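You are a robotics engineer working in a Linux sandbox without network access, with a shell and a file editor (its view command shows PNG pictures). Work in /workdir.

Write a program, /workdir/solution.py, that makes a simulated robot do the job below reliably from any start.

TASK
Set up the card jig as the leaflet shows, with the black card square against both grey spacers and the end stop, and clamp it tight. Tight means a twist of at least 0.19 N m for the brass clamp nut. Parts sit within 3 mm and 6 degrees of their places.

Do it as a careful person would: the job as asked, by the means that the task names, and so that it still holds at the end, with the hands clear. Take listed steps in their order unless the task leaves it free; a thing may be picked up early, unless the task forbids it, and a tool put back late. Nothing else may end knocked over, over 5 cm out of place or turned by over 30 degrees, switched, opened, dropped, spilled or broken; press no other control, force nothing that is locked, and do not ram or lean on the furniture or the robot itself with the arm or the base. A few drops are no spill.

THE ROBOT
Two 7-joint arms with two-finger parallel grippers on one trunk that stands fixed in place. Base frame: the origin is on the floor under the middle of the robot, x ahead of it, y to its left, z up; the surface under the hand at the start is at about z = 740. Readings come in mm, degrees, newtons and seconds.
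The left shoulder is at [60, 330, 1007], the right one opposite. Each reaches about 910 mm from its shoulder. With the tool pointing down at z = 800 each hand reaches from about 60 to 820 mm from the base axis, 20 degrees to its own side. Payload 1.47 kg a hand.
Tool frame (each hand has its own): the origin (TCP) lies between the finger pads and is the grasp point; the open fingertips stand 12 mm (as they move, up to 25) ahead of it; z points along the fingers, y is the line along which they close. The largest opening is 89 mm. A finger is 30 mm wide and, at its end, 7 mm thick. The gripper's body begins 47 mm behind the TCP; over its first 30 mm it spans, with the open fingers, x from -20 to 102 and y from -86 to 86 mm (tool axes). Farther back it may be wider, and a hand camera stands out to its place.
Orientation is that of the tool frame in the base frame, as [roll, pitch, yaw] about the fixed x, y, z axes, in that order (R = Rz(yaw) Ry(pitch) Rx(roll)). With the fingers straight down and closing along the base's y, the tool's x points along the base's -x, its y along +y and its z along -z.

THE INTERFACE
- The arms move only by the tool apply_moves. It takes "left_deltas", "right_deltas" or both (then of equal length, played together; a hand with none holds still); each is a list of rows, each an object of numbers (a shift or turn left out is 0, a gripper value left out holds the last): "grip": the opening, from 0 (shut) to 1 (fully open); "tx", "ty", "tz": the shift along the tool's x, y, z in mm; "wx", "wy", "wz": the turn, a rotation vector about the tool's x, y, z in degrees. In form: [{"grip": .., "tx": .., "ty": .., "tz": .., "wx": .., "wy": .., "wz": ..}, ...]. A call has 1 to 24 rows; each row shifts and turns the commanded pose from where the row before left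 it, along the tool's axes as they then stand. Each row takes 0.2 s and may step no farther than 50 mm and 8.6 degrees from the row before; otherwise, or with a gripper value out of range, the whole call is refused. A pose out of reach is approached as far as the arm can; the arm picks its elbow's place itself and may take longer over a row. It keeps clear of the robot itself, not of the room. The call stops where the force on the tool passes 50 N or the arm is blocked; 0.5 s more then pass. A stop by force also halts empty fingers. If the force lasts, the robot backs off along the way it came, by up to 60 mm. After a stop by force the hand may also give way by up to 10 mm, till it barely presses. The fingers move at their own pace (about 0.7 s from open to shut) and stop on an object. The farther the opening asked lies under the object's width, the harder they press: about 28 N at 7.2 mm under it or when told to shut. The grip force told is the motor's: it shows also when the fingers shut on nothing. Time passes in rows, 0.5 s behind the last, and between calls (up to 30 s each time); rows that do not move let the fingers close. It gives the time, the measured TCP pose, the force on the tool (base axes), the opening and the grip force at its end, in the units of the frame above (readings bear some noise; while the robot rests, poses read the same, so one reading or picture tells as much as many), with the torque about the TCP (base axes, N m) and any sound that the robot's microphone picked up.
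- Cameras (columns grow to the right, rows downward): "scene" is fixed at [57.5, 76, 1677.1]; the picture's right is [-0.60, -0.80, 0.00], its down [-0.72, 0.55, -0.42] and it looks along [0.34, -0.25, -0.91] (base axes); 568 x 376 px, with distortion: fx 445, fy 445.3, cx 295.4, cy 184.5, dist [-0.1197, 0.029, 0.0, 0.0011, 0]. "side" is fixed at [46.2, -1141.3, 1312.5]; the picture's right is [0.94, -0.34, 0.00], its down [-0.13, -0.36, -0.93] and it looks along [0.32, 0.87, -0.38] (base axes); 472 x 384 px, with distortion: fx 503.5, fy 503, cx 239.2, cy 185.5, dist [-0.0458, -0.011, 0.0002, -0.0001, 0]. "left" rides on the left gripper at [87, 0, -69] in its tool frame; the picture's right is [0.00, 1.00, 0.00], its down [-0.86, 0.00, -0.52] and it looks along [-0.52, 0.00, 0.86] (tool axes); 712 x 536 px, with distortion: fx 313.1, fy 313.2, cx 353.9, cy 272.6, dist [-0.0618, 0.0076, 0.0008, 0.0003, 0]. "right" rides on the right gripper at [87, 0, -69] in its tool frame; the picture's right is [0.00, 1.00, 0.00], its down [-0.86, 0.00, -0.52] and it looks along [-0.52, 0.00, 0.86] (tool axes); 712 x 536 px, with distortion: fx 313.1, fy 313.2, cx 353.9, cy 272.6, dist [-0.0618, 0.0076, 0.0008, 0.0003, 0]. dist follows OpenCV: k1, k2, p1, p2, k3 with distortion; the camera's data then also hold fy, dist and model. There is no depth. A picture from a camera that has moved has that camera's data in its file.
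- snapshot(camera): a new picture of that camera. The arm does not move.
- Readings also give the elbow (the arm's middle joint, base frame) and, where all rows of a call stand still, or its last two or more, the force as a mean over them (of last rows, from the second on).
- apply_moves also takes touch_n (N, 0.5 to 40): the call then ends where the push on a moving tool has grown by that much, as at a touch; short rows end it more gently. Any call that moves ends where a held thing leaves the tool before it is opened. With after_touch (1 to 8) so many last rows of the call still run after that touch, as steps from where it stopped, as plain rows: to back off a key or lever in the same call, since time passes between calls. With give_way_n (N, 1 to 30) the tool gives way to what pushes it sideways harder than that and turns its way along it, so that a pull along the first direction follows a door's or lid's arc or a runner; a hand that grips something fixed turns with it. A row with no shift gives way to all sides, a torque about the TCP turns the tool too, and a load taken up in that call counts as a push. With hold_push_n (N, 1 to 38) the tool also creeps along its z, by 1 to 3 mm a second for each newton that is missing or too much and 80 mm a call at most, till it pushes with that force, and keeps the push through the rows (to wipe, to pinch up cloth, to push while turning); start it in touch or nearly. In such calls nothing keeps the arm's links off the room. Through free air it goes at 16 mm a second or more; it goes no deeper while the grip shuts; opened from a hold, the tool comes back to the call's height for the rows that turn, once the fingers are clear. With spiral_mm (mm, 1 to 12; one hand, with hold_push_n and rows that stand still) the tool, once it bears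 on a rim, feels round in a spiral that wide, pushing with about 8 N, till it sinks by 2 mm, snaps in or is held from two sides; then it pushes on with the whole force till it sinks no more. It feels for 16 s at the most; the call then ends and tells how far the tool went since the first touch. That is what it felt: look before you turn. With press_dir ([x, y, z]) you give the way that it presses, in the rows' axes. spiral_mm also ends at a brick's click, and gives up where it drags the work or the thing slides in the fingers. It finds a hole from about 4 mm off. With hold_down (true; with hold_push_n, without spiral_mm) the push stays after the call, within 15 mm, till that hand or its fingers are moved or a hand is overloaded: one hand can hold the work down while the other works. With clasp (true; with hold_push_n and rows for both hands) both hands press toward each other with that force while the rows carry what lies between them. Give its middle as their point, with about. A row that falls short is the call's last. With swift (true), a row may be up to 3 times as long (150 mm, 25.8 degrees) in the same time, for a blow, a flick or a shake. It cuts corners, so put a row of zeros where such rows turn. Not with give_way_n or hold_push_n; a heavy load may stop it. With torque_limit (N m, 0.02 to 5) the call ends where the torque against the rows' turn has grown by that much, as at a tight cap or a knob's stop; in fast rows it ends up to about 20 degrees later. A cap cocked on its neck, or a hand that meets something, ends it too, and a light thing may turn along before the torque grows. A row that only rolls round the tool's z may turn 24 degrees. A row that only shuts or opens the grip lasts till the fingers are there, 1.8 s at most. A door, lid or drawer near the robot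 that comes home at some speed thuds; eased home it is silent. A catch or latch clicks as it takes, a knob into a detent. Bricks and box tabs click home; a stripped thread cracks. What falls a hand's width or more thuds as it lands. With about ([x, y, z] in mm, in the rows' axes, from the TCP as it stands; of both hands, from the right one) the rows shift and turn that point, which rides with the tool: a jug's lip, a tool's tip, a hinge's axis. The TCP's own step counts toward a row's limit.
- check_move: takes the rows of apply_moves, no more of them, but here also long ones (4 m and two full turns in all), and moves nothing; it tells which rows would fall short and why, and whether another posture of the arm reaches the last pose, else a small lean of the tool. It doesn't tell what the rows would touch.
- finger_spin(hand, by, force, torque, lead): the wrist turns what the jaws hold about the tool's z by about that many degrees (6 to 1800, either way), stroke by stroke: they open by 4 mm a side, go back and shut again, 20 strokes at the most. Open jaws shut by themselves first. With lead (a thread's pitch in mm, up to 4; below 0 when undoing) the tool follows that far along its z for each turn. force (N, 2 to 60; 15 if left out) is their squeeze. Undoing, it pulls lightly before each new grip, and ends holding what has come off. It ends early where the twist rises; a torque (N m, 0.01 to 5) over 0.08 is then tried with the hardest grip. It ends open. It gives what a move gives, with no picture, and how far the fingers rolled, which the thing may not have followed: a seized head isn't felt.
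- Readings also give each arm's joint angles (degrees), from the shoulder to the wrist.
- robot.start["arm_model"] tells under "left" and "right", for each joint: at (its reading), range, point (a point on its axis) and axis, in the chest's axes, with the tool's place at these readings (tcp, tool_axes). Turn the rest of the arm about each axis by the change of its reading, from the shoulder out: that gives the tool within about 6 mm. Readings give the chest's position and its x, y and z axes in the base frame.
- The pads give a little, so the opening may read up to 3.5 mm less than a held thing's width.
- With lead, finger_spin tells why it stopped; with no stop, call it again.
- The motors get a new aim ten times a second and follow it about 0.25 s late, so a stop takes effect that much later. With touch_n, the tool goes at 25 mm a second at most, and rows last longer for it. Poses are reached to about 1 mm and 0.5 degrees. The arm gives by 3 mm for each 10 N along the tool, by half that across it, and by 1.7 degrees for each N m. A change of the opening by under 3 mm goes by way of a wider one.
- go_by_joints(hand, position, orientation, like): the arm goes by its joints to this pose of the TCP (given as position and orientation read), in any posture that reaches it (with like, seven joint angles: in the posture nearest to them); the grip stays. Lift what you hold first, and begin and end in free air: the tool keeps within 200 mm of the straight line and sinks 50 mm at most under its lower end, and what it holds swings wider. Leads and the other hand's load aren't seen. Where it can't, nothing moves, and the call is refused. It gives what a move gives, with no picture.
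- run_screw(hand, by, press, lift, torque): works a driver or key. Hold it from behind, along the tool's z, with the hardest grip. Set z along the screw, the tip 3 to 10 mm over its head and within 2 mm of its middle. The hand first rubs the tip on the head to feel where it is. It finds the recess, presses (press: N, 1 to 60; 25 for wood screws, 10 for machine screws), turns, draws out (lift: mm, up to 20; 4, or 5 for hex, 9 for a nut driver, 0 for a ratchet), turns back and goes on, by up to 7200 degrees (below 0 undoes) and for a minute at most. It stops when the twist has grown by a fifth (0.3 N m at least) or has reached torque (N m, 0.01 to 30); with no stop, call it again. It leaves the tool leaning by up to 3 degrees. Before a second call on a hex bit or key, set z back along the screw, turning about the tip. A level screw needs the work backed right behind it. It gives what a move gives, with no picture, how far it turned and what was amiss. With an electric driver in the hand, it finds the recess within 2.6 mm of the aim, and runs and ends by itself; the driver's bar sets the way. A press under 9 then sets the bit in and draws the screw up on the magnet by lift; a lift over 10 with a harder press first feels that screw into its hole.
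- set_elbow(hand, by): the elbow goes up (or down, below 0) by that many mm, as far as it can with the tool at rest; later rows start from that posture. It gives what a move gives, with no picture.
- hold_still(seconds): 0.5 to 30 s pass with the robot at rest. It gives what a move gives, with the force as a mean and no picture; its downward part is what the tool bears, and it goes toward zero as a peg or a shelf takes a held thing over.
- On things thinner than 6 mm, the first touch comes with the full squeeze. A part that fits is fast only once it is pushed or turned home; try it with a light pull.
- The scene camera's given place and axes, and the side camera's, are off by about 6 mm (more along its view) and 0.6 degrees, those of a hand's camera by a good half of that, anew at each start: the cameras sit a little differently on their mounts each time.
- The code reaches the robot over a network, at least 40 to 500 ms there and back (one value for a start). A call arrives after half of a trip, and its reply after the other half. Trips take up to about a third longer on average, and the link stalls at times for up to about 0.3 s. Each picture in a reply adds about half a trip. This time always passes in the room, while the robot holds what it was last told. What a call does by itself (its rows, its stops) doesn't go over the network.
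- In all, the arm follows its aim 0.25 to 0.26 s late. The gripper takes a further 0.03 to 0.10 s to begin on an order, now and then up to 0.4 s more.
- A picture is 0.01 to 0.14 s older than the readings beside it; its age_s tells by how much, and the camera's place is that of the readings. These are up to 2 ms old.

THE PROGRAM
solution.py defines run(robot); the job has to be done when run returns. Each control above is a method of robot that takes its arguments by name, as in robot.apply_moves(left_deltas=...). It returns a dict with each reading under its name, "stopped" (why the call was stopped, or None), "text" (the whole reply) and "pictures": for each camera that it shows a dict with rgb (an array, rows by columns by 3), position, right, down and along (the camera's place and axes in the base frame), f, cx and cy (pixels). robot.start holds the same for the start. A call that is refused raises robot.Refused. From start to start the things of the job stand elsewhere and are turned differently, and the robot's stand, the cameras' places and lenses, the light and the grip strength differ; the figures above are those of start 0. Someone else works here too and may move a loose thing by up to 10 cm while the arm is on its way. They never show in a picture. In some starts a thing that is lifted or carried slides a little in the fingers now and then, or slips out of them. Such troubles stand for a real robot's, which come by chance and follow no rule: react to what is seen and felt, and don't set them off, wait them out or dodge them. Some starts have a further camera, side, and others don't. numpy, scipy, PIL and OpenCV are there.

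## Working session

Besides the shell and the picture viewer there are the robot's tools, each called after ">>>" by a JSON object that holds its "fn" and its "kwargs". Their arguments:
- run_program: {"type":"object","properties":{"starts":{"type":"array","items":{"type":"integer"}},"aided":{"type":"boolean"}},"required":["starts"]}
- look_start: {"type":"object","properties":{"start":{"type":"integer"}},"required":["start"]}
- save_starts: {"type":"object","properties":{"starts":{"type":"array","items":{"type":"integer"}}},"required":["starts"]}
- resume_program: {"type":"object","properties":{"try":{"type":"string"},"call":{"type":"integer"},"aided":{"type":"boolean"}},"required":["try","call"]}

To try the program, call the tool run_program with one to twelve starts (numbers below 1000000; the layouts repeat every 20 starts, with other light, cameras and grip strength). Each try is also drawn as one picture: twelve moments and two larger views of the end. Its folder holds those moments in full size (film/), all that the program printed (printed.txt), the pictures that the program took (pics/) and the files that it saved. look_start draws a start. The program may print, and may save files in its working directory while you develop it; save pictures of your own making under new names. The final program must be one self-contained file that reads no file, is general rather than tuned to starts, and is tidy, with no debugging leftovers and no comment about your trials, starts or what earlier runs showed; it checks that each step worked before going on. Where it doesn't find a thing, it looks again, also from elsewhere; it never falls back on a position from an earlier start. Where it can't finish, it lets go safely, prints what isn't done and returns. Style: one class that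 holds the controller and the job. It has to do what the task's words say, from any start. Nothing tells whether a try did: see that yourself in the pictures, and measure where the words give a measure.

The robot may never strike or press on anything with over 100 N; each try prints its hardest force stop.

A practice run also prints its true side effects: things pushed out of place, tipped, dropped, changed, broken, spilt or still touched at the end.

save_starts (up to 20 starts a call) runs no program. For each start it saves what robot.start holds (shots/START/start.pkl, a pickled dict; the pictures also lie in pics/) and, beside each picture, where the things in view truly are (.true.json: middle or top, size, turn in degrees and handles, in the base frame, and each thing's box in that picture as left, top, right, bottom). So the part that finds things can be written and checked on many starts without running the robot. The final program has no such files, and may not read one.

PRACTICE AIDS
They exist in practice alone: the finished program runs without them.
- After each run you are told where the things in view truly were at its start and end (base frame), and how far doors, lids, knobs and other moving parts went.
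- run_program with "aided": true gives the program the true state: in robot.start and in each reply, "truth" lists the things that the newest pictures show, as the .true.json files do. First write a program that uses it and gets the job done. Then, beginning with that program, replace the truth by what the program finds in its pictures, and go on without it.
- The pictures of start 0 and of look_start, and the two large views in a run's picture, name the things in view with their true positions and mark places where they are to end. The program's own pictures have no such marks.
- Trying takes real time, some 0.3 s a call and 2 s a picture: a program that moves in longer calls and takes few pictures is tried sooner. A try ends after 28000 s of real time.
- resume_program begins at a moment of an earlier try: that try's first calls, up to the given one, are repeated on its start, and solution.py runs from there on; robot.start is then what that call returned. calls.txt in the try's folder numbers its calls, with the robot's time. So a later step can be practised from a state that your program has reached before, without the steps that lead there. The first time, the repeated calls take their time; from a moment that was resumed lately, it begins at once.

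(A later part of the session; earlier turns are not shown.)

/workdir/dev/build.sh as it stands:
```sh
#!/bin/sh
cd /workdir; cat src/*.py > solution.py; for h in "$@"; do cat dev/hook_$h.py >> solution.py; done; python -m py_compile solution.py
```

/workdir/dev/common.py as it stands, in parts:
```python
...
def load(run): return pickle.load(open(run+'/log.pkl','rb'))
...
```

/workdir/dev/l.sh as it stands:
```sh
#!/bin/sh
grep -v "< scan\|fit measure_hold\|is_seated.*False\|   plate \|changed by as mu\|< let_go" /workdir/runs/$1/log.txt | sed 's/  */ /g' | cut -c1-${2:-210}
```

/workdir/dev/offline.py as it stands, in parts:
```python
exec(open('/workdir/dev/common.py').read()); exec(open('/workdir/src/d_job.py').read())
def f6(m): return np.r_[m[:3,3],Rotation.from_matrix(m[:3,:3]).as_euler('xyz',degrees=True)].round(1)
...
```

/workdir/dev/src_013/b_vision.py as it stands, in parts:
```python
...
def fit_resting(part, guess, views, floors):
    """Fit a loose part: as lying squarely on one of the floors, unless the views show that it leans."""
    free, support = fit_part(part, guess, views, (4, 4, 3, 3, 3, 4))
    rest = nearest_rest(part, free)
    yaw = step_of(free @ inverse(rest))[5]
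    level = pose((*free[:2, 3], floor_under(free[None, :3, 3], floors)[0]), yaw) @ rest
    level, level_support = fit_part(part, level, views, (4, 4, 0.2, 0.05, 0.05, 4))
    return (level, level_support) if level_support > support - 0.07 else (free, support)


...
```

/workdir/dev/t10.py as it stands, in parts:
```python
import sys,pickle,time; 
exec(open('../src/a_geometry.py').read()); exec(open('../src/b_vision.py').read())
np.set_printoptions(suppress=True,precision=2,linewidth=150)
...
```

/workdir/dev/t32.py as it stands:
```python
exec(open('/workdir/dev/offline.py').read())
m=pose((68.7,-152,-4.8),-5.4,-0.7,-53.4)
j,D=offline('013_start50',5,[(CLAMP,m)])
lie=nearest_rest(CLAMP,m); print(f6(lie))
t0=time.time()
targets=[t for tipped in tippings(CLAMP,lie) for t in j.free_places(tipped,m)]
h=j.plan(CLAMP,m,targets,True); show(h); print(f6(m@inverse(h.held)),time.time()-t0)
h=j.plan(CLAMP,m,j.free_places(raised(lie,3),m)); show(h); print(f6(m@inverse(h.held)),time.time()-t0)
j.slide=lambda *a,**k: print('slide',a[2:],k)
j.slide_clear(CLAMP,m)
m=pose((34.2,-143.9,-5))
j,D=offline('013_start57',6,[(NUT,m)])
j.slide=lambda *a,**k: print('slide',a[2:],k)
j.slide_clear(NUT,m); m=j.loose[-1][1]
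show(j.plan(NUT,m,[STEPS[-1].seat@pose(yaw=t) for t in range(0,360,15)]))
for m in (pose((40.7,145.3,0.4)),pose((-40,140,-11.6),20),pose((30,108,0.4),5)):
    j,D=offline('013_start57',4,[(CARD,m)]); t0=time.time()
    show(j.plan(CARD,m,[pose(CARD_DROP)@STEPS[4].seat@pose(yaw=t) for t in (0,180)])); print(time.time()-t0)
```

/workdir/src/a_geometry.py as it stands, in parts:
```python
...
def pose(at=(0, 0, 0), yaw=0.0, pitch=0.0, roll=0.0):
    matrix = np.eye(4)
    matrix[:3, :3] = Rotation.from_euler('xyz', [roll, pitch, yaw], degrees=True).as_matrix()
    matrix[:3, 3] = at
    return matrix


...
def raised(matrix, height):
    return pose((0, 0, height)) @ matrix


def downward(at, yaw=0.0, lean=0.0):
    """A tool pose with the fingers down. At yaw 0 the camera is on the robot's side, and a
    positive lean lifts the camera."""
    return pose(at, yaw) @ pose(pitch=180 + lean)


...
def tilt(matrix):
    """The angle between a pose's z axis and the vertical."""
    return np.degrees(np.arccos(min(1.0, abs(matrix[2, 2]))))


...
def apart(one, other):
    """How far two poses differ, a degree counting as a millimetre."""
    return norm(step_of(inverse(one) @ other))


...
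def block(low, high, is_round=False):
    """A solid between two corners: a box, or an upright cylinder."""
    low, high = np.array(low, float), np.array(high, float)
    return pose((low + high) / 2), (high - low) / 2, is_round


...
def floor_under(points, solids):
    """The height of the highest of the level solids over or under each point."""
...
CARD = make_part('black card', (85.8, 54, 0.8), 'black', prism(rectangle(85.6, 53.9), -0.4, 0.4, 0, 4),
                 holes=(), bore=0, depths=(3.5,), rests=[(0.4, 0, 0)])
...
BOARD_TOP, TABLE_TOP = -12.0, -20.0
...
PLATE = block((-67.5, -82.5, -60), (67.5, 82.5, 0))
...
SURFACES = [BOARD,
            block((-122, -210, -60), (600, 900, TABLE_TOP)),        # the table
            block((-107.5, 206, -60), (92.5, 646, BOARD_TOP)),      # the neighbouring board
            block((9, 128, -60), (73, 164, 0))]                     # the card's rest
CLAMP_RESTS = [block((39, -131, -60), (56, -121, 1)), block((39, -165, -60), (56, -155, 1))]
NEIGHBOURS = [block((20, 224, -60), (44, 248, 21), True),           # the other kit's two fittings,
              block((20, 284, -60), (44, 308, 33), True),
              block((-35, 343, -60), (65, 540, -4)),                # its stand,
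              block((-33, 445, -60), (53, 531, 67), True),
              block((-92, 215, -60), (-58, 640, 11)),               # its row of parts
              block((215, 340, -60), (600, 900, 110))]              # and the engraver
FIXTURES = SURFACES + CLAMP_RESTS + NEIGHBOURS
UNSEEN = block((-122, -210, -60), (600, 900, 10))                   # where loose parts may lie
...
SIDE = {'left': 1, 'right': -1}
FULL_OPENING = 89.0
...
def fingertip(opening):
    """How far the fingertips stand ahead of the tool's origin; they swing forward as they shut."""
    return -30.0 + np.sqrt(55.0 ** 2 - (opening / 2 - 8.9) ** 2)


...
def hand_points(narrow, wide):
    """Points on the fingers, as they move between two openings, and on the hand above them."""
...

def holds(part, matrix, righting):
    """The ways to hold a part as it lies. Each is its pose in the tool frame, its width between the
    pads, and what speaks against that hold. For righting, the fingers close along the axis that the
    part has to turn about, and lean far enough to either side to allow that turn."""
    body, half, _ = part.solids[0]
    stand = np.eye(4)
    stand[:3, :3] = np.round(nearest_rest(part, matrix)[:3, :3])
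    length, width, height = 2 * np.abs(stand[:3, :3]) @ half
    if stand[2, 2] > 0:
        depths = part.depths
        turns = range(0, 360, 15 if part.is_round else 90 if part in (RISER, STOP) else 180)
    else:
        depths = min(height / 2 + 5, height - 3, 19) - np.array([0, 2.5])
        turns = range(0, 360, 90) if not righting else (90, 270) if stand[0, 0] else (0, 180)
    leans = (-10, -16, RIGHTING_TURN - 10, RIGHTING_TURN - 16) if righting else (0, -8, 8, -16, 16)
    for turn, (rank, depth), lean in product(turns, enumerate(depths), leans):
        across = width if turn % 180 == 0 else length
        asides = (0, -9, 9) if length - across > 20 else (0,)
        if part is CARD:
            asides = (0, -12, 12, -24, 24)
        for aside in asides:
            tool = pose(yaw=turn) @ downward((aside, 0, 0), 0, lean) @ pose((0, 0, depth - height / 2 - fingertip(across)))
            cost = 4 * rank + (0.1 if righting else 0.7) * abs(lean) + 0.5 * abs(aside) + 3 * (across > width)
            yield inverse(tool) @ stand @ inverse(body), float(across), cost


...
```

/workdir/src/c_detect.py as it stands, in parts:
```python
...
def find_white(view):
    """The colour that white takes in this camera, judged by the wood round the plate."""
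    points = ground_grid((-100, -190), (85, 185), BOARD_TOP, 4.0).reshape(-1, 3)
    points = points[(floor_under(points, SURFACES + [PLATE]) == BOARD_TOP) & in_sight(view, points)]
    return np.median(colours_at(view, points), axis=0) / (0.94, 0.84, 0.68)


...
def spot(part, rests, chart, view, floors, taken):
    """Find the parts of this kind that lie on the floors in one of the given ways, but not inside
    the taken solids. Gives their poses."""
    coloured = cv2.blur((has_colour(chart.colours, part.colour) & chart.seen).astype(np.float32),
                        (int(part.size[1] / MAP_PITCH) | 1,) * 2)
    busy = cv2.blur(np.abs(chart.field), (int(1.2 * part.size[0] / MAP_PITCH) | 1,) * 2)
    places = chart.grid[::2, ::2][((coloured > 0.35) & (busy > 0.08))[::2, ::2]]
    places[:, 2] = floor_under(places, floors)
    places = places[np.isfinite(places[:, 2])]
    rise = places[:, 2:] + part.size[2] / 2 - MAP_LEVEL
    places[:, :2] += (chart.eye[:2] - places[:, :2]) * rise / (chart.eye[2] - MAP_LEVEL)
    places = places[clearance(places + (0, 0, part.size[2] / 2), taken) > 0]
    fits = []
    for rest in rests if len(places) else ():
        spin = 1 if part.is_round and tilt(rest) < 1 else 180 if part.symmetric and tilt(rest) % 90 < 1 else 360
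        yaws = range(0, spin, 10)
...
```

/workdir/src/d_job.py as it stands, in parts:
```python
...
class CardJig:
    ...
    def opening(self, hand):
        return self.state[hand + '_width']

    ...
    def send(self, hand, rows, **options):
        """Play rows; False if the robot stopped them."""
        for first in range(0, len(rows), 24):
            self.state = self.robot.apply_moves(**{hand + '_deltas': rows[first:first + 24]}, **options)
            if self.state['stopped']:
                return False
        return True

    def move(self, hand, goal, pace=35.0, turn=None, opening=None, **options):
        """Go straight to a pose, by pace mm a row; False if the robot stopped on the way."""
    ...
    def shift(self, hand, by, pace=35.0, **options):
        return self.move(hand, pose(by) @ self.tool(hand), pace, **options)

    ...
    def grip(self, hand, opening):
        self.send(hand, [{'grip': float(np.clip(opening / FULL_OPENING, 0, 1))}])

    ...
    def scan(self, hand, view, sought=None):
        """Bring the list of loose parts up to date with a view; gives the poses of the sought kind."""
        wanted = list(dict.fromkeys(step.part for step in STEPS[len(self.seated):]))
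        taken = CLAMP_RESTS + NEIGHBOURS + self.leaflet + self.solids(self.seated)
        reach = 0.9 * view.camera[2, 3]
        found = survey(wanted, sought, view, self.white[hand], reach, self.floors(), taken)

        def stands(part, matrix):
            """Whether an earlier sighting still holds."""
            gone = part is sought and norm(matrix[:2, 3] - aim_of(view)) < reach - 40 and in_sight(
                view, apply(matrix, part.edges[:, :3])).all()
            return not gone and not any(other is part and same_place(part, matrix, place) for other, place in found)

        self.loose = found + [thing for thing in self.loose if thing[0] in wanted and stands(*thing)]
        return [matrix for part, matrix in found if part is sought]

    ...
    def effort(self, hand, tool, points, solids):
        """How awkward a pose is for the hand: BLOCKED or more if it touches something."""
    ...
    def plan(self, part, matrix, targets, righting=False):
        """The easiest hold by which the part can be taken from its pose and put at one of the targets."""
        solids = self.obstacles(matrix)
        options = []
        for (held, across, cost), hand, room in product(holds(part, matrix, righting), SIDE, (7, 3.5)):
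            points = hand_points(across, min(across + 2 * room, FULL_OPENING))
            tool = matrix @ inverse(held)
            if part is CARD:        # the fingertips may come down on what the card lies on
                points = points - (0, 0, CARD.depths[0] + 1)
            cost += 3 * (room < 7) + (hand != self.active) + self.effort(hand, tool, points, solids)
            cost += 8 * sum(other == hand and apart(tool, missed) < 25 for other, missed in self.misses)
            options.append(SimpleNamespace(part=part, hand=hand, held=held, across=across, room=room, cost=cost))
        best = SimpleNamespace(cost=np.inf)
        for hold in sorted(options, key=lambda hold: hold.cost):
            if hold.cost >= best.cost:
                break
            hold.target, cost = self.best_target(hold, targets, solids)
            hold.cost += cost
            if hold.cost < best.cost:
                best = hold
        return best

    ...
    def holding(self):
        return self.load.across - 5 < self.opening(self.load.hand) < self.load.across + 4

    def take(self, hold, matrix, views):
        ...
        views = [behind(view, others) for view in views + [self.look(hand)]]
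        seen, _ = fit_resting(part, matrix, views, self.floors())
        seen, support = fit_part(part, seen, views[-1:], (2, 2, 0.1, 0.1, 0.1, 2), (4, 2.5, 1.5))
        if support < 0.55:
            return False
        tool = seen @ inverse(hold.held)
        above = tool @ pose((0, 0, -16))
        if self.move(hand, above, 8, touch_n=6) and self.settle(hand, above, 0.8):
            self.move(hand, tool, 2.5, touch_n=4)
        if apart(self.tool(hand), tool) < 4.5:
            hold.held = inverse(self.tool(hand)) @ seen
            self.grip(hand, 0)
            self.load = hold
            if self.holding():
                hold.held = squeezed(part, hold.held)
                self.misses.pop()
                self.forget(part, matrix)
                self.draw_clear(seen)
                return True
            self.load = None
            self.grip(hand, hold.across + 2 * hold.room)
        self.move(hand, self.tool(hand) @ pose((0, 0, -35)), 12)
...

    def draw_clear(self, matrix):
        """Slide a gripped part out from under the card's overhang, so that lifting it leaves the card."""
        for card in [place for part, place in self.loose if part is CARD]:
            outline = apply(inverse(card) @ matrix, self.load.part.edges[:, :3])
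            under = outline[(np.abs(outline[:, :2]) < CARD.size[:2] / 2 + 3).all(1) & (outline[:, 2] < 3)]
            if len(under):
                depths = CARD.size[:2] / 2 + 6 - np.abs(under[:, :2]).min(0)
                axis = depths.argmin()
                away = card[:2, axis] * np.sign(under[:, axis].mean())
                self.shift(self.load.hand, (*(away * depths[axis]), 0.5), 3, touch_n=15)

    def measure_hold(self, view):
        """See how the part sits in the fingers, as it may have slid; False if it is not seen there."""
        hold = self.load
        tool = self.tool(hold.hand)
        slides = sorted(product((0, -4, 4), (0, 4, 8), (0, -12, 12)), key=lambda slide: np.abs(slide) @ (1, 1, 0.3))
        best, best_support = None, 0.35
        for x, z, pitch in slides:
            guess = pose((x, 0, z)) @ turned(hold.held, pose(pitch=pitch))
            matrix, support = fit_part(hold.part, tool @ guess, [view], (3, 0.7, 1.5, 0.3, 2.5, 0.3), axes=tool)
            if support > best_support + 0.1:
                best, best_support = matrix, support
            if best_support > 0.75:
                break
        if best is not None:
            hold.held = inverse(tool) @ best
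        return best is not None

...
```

View /workdir/dev/o.png

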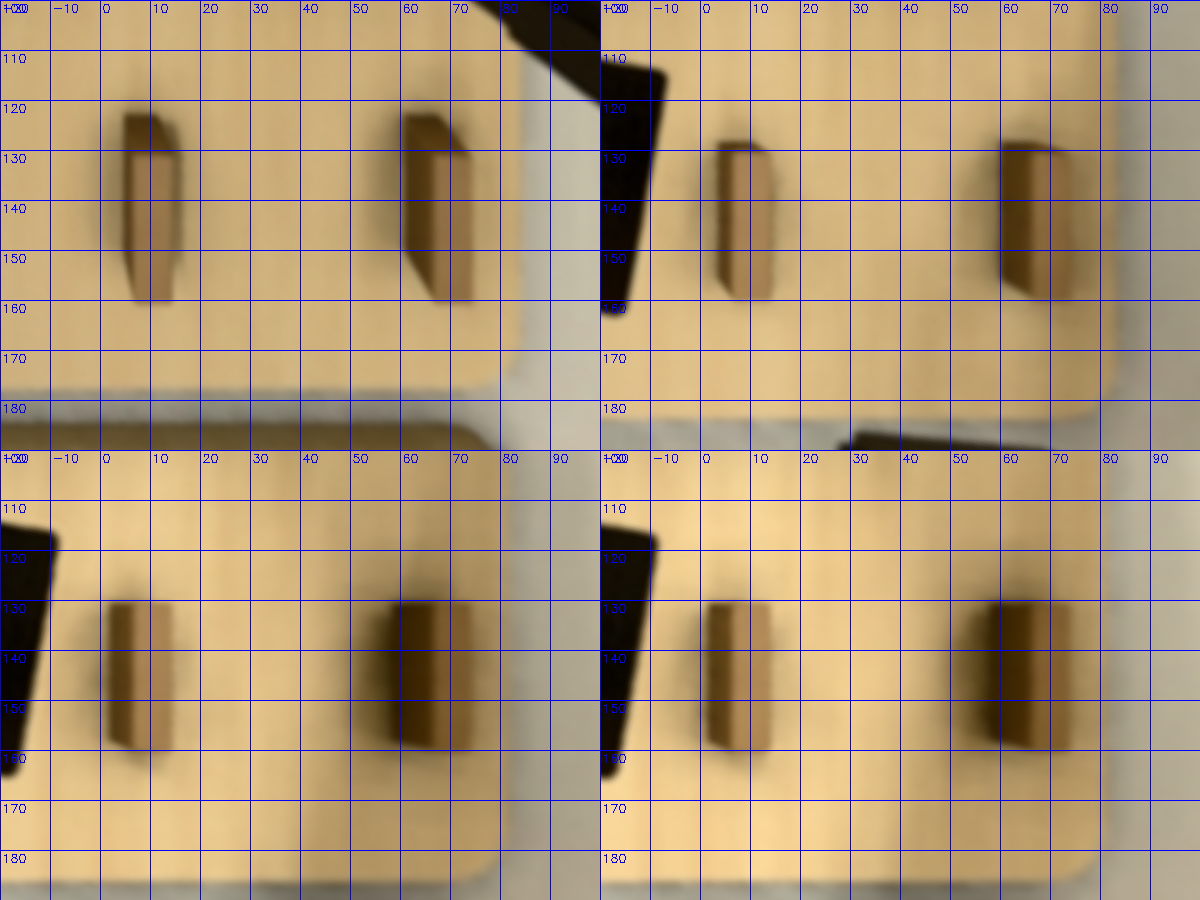

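```bash
cd /workdir && python - <<'E'
def rep(a,b):
    global s
    assert s.count(a)>=1,a
    s=s.replace(a,b)
p='src/a_geometry.py'; s=open(p).read()
rep("""            block((-107.5, 206, -60), (92.5, 646, BOARD_TOP)),      # the neighbouring board
            block((9, 128, -60), (73, 164, 0))]                     # the card's rest
CLAMP_RESTS = [block((39, -131, -60), (56, -121, 1)), block((39, -165, -60), (56, -155, 1))]
""","""            block((-107.5, 206, -60), (92.5, 646, BOARD_TOP))]      # the neighbouring board
POSTS = [block((39, -131, -60), (56, -121, 1)), block((39, -165, -60), (56, -155, 1)),     # for the clamp
         block((6, 129, -60), (15, 161, 0)), block((66, 129, -60), (75, 161, 0))]          # for the card
CARD_REST = block((26, 129, -60), (55, 161, 0))                     # a card whose middle is here lies on both posts
""")
rep("FIXTURES = SURFACES + CLAMP_RESTS + NEIGHBOURS","FIXTURES = SURFACES + POSTS + NEIGHBOURS")
rep("""def holds(part, matrix, righting):
    \"\"\"The ways to hold a part as it lies. Each is its pose in the tool frame, its width between the
    pads, and what speaks against that hold. For righting,""","""def pinches(card):
    \"\"\"The ways to pinch up a card that lies flat on a surface. Level fingertips would ride over its
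    edges, so they lean and take it with their lower corners.\"\"\"
    for turn, lean, aside in product((0, 180), (-15, 15), (0, -8, 8)) if tilt(card) < 2.5 else ():
        corner = (-15 * np.sign(lean), 0, fingertip(CARD.size[1]))
        tool = pose(yaw=turn) @ downward((aside, 0, 0), 0, lean) @ inverse(pose(corner))
        yield SimpleNamespace(held=inverse(tool), across=CARD.size[1], cost=30 + 0.5 * abs(aside), pinch=True)


def holds(part, matrix, righting):
    \"\"\"The ways to hold a part as it lies. Each has its pose in the tool frame, its width between the
    pads, and what speaks against that hold. For righting,""")
rep("""            yield inverse(tool) @ stand @ inverse(body), float(across), cost
""","""            yield SimpleNamespace(held=inverse(tool) @ stand @ inverse(body), across=across, cost=cost, pinch=False)
    if part is CARD:
        yield from pinches(matrix)
""")
open(p,'w').write(s)

p='src/b_vision.py'; s=open(p).read()
rep("""    level = pose((*free[:2, 3], floor_under(free[None, :3, 3], floors)[0]), yaw) @ rest
""","""    floor = floor_under(free[None, :3, 3], floors + [CARD_REST] * (part is CARD))[0]
    level = pose((*free[:2, 3], floor), yaw) @ rest
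""")
open(p,'w').write(s)
p='src/c_detect.py'; s=open(p).read()
rep("places[:, 2] = floor_under(places, floors)","places[:, 2] = floor_under(places, floors + [CARD_REST] * (part is CARD))")
rep("floor_under(points, SURFACES + [PLATE])","floor_under(points, SURFACES + POSTS + [PLATE, CARD_REST])")
open(p,'w').write(s)

p='src/d_job.py'; s=open(p).read()
rep("taken = CLAMP_RESTS + NEIGHBOURS","taken = POSTS + NEIGHBOURS")
a=s.index("        for (held, across, cost), hand, room in product("); b=s.index("        best = SimpleNamespace(cost=np.inf)\n        for hold in sorted")
s=s[:a]+'''        for way, hand, room in product(holds(part, matrix, righting), SIDE, (7, 3.5)):
            hold = SimpleNamespace(part=part, hand=hand, room=room, **vars(way))
            points = hand_points(hold.across, min(hold.across + 2 * room, FULL_OPENING))
            tool = matrix @ inverse(hold.held)
            hold.cost += self.effort(hand, raised(tool, 2 * hold.pinch), points, solids)
            hold.cost += 3 * ((room < 7) != hold.pinch) + (hand != self.active)
            hold.cost += 8 * sum(other == hand and apart(tool, missed) < 25 for other, missed in self.misses)
            options.append(hold)
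'''+s[b:]
rep("""        return self.load.across - 5 < self.opening(self.load.hand) < self.load.across + 4
""","""        hold = self.load
        return -5 < self.opening(hold.hand) - hold.across < 4 and self.state[hold.hand + '_grasp_force'] > 0.8
""")
rep("""            self.move(hand, tool, 2.5, touch_n=4)
        if apart(self.tool(hand), tool) < 4.5:
            hold.held = inverse(self.tool(hand)) @ seen
            self.grip(hand, 0)
            self.load = hold
""","""            self.move(hand, raised(tool, -5 * hold.pinch), 2, touch_n=3)
        if apart(self.tool(hand), tool) < 4.5:
            hold.held = inverse(self.tool(hand)) @ seen
            if hold.pinch:
                self.pinch_up(hand)
            else:
                self.grip(hand, 0)
            self.load = hold
""")
rep("""    def draw_clear(self""",'''    def pinch_up(self, hand):
        """Close gently on a card, with the fingertips on the surface under it, and lift it off."""
        still = [{'tz': 0.0}] * 4
        self.send(hand, still + [{'grip': float(CARD.size[1] - 3) / FULL_OPENING}] + still, hold_push_n=3)
        self.shift(hand, (0, 0, 6), 2)

    def draw_clear(self''')
open(p,'w').write(s)
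E
sed -i 's/CLAMP_RESTS/POSTS/' dev/t31.py; python dev/t32.py | tail -6;  sh dev/build.sh log resume flat
```

```text
{'part': 'black card', 'hand': 'left', 'room': 7, 'held': array([ -0. ,   0. ,  18.8, 180. ,   0. , 180. ]), 'across': np.float64(54.0), 'cost': np.float64(8.664343842694075), 'pinch': False, 'target': array([-3.5,  1. , 17.4,  0. ,  0. ,  0. ])}
0.7957866191864014
{'part': 'black card', 'hand': 'right', 'room': 3.5, 'held': array([-15. ,   0. ,  21.9, 180. ,  15. , 180. ]), 'across': np.float64(54.0), 'cost': np.float64(38.67057916673109), 'pinch': True, 'target': array([-3.5,  1. , 17.4,  0. ,  0. ,  0. ])}
0.5691266059875488
{'part': 'black card', 'hand': 'right', 'room': 3.5, 'held': array([-15. ,   0. ,  21.9, 180. ,  15. , 180. ]), 'across': np.float64(54.0), 'cost': np.float64(38.557575012119415), 'pinch': True, 'target': array([-3.5,  1. , 17.4,  0. ,  0. ,  0. ])}
0.6437475681304932
```

>>> {"fn": "resume_program", "kwargs": {"try": "013_start55", "call": 131, "aided": true}}

```text
start 55: the program ran to its end; ended at 568 s after 120 calls; force stops 0; side effects: none; picture: runs/018_start55/film.png
truly, at the start (base frame, mm): riser block middle [459.0, 47.0, 754.0], turned -88.0 degrees; end stop middle [518.0, -252.0, 758.0], turned 71.0 degrees; grey spacer middle [648.0, 227.0, 748.0], turned 9.0 degrees; grey spacer middle [653.0, 102.0, 748.0], turned 138.0 degrees; metal card middle [563.0, 45.0, 760.0], turned -90.0 degrees; toe clamp middle [645.0, -110.0, 745.0], turned -69.0 degrees; brass clamp nut middle [425.0, -146.0, 755.0], turned -1.0 degrees; jig plate middle [522.0, -101.0, 771.0], turned -90.0 degrees; card jig board middle [515.0, -105.0, 751.0], turned -90.0 degrees; flange disc middle [465.0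, 150.0, 752.0], turned -80.0 degrees; guide bush middle [447.0, 235.0, 758.0], turned -90.0 degrees; hose fitting middle [555.0, 135.0, 765.0], turned -90.0 degrees; cup stem middle [555.0, 195.0, 770.0], turned -90.0 degrees; suction cup middle [447.0, 295.0, 759.0], turned -90.0 degrees; steel flange nut middle [447.0, 355.0, 755.0], turned -90.0 degrees; card jig leaflet middle [785.0, -105.0, 864.0], turned -90.0 degrees
truly, at the end (base frame, mm): riser block middle [520.0, -93.0, 766.0], turned -90.0 degrees; end stop middle [573.0, -93.0, 770.0], turned 90.0 degrees; grey spacer middle [492.0, -51.0, 768.0], turned -72.0 degrees; grey spacer middle [548.0, -51.0, 768.0], turned -144.0 degrees; metal card middle [521.0, -91.0, 772.0], turned -90.0 degrees; toe clamp middle [520.0, -146.0, 770.0], turned -90.0 degrees; brass clamp nut middle [520.0, -143.0, 794.0], turned 58.0 degrees; suction cup middle [447.0, 295.0, 759.0], turned -90.0 degrees; steel flange nut middle [447.0, 355.0, 755.0], turned -90.0 degrees; guide bush middle [447.0, 235.0, 758.0], turned -90.0 degrees; steel flange nut middle [447.0, 415.0, 755.0], turned -90.0 degrees; flange stand middle [537.0, 338.0, 787.0], turned -90.0 degrees; suction head board middle [515.0, 325.0, 755.0], turned -90.0 degrees; flange disc middle [465.0, 150.0, 752.0], turned -80.0 degrees; suction arm middle [512.0, 503.0, 761.0], turned 0.0 degrees; cup stem middle [555.0, 195.0, 770.0], turned -90.0 degrees
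The card is square and clamped tight.
SUMMARY seated 7 plate [0. 0. 0. 0. 0. 0.]
```

```bash
cd /workdir && dev/l.sh 018_start55 200 | cut -c1-200 | sed -n '5,32p'; sh dev/build.sh log drop
```

```text
[322 c10] < inspect black card [ 41.1 147.3 -2.5] -> ([ 40.4 145.5 0.2 -0. 0. 0. ], (view, view))
[322 c10] < plan black card [ 40.4 145.5 0.2 -0. 0. 0. ] -> {part=black card hand=right room=7 held=[ -0. 0. 18.8 180. 0. 180. ] across=54.00 cost=7.66 pinch=False target=[-3.5 1. 17.4 0. 0. 0. ]}
[339 c12] fit take black card [ 40.8 145.4 0.2 -0. 0. -0.1] 0.98 moved [ 0.2 -0. -0.1 -0. 0. -0. ] pic 3
[346 c17] < take -> True held [ -0.4 0. 18.9 -180. 0.1 180. ] w 54.10
[351 c21] < measure_hold -> True [ -0.2 -0.2 18.7 179.8 0. 179.9] pic 4
[372 c30] < inspect black card [-49.8 134.9 -11.6] -> ([-50.6 135. -11.9 -0. 0. 10.2], (view, view))
[372 c30] < plan black card [-50.6 135. -11.9 -0. 0. 10.2] -> {part=black card hand=right room=3.50 held=[-15. 0. 21.9 180. 15. 180. ] across=54.00 cost=39.45 pinch=True target=[-3.5 1. 17.4 0. 0. 0. 
[383 c32] fit take black card [-49.8 135. -11.9 -0. -0. 10. ] 0.98 moved [ 0.8 -0.1 -0. -0. -0. -0. ] pic 7
[391 c36] < take -> True held [-13.6 0. 21.3 180. 15.1 180. ] w 52.30
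[396 c40] < measure_hold -> True [-13. 0.1 22.7 179.9 14.7 179.8] pic 8
[401 c42] < lay_card -> True [-3.1 0.9 12.5 -0. -0.1 0.2]
[403 c45] fit place black card [-3.1 0.6 10.6 -0. 0.2 0.2] 0.91 moved [-0. -0.3 -1.8 -0. 0.3 0. ] pic 9
[427 c51] < inspect black card [-3.1 0.6 10.6] -> ([-3.2 0.8 12.1 -0. -0. 0.3], (view, view))
[427 c51] < is_seated step black card [-3.2 0.8 12.1 -0. -0. 0.3] -> True
The black card is in its place.
[444 c54] fit measure_gaps grey spacer [25.8 48.9 8. 0. -0. 0.9] 0.88 moved [ 0.3 -0.4 -0. 0. -0. 0.9] pic 12
[444 c54] fit measure_gaps grey spacer [-30. 49.6 8. 0. 0. 0.2] 0.80 moved [ 0.5 0.3 -0. 0. 0. 0.2] pic 12
[444 c54] fit measure_gaps end stop [49.4 8.1 10. -0. 0. 90.2] 0.81 moved [ 0.6 0.3 -0. -0. 0. 0.2] pic 12
[444 c54] fit measure_gaps black card [-3.5 0.8 12.1 -0. -0. 0.3] 1.00 moved [-0.3 0. -0. 0. -0. 0. ] pic 12
[444 c54] gaps (6.44, 7.44, 1.07)
[444 c54] > slide black card [-3.5 0.8 12.1 -0. -0. 0.3] [-3.5 1.8 12.1] ((0, 10.21, 0), (4.54, 1.50, 0), (0, 3, 0))
[457 c61] < slide -> None
[459 c64] fit measure_gaps grey spacer [25.7 49.8 7.9 0. -0. 1.4] 0.83 moved [-0.1 0.9 -0. 0. -0. 0.6] pic 13
[459 c64] fit measure_gaps grey spacer [-30.2 49.8 7.9 0. 0. 0.3] 0.75 moved [-0.1 0.2 -0. 0. 0. 0.1] pic 13
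[459 c64] fit measure_gaps end stop [50.4 8. 10. -0. 0. 90. ] 0.77 moved [-0.2 -1. 0. -0. -0. -0.2] pic 13
[459 c64] fit measure_gaps black card [-1.6 9.3 12.3 -0. -0. -0. ] 0.96 moved [ 0.4 1.3 -0.1 -0. -0. -0. ] pic 13
[459 c64] gaps (-1.01, -1.03, 0.11)
[471 c70] < inspect toe clamp [122.9 -9.8 -16.3] -> ([121.9 -9.7 -15. 0. -12. -69.1], (view, view))
```

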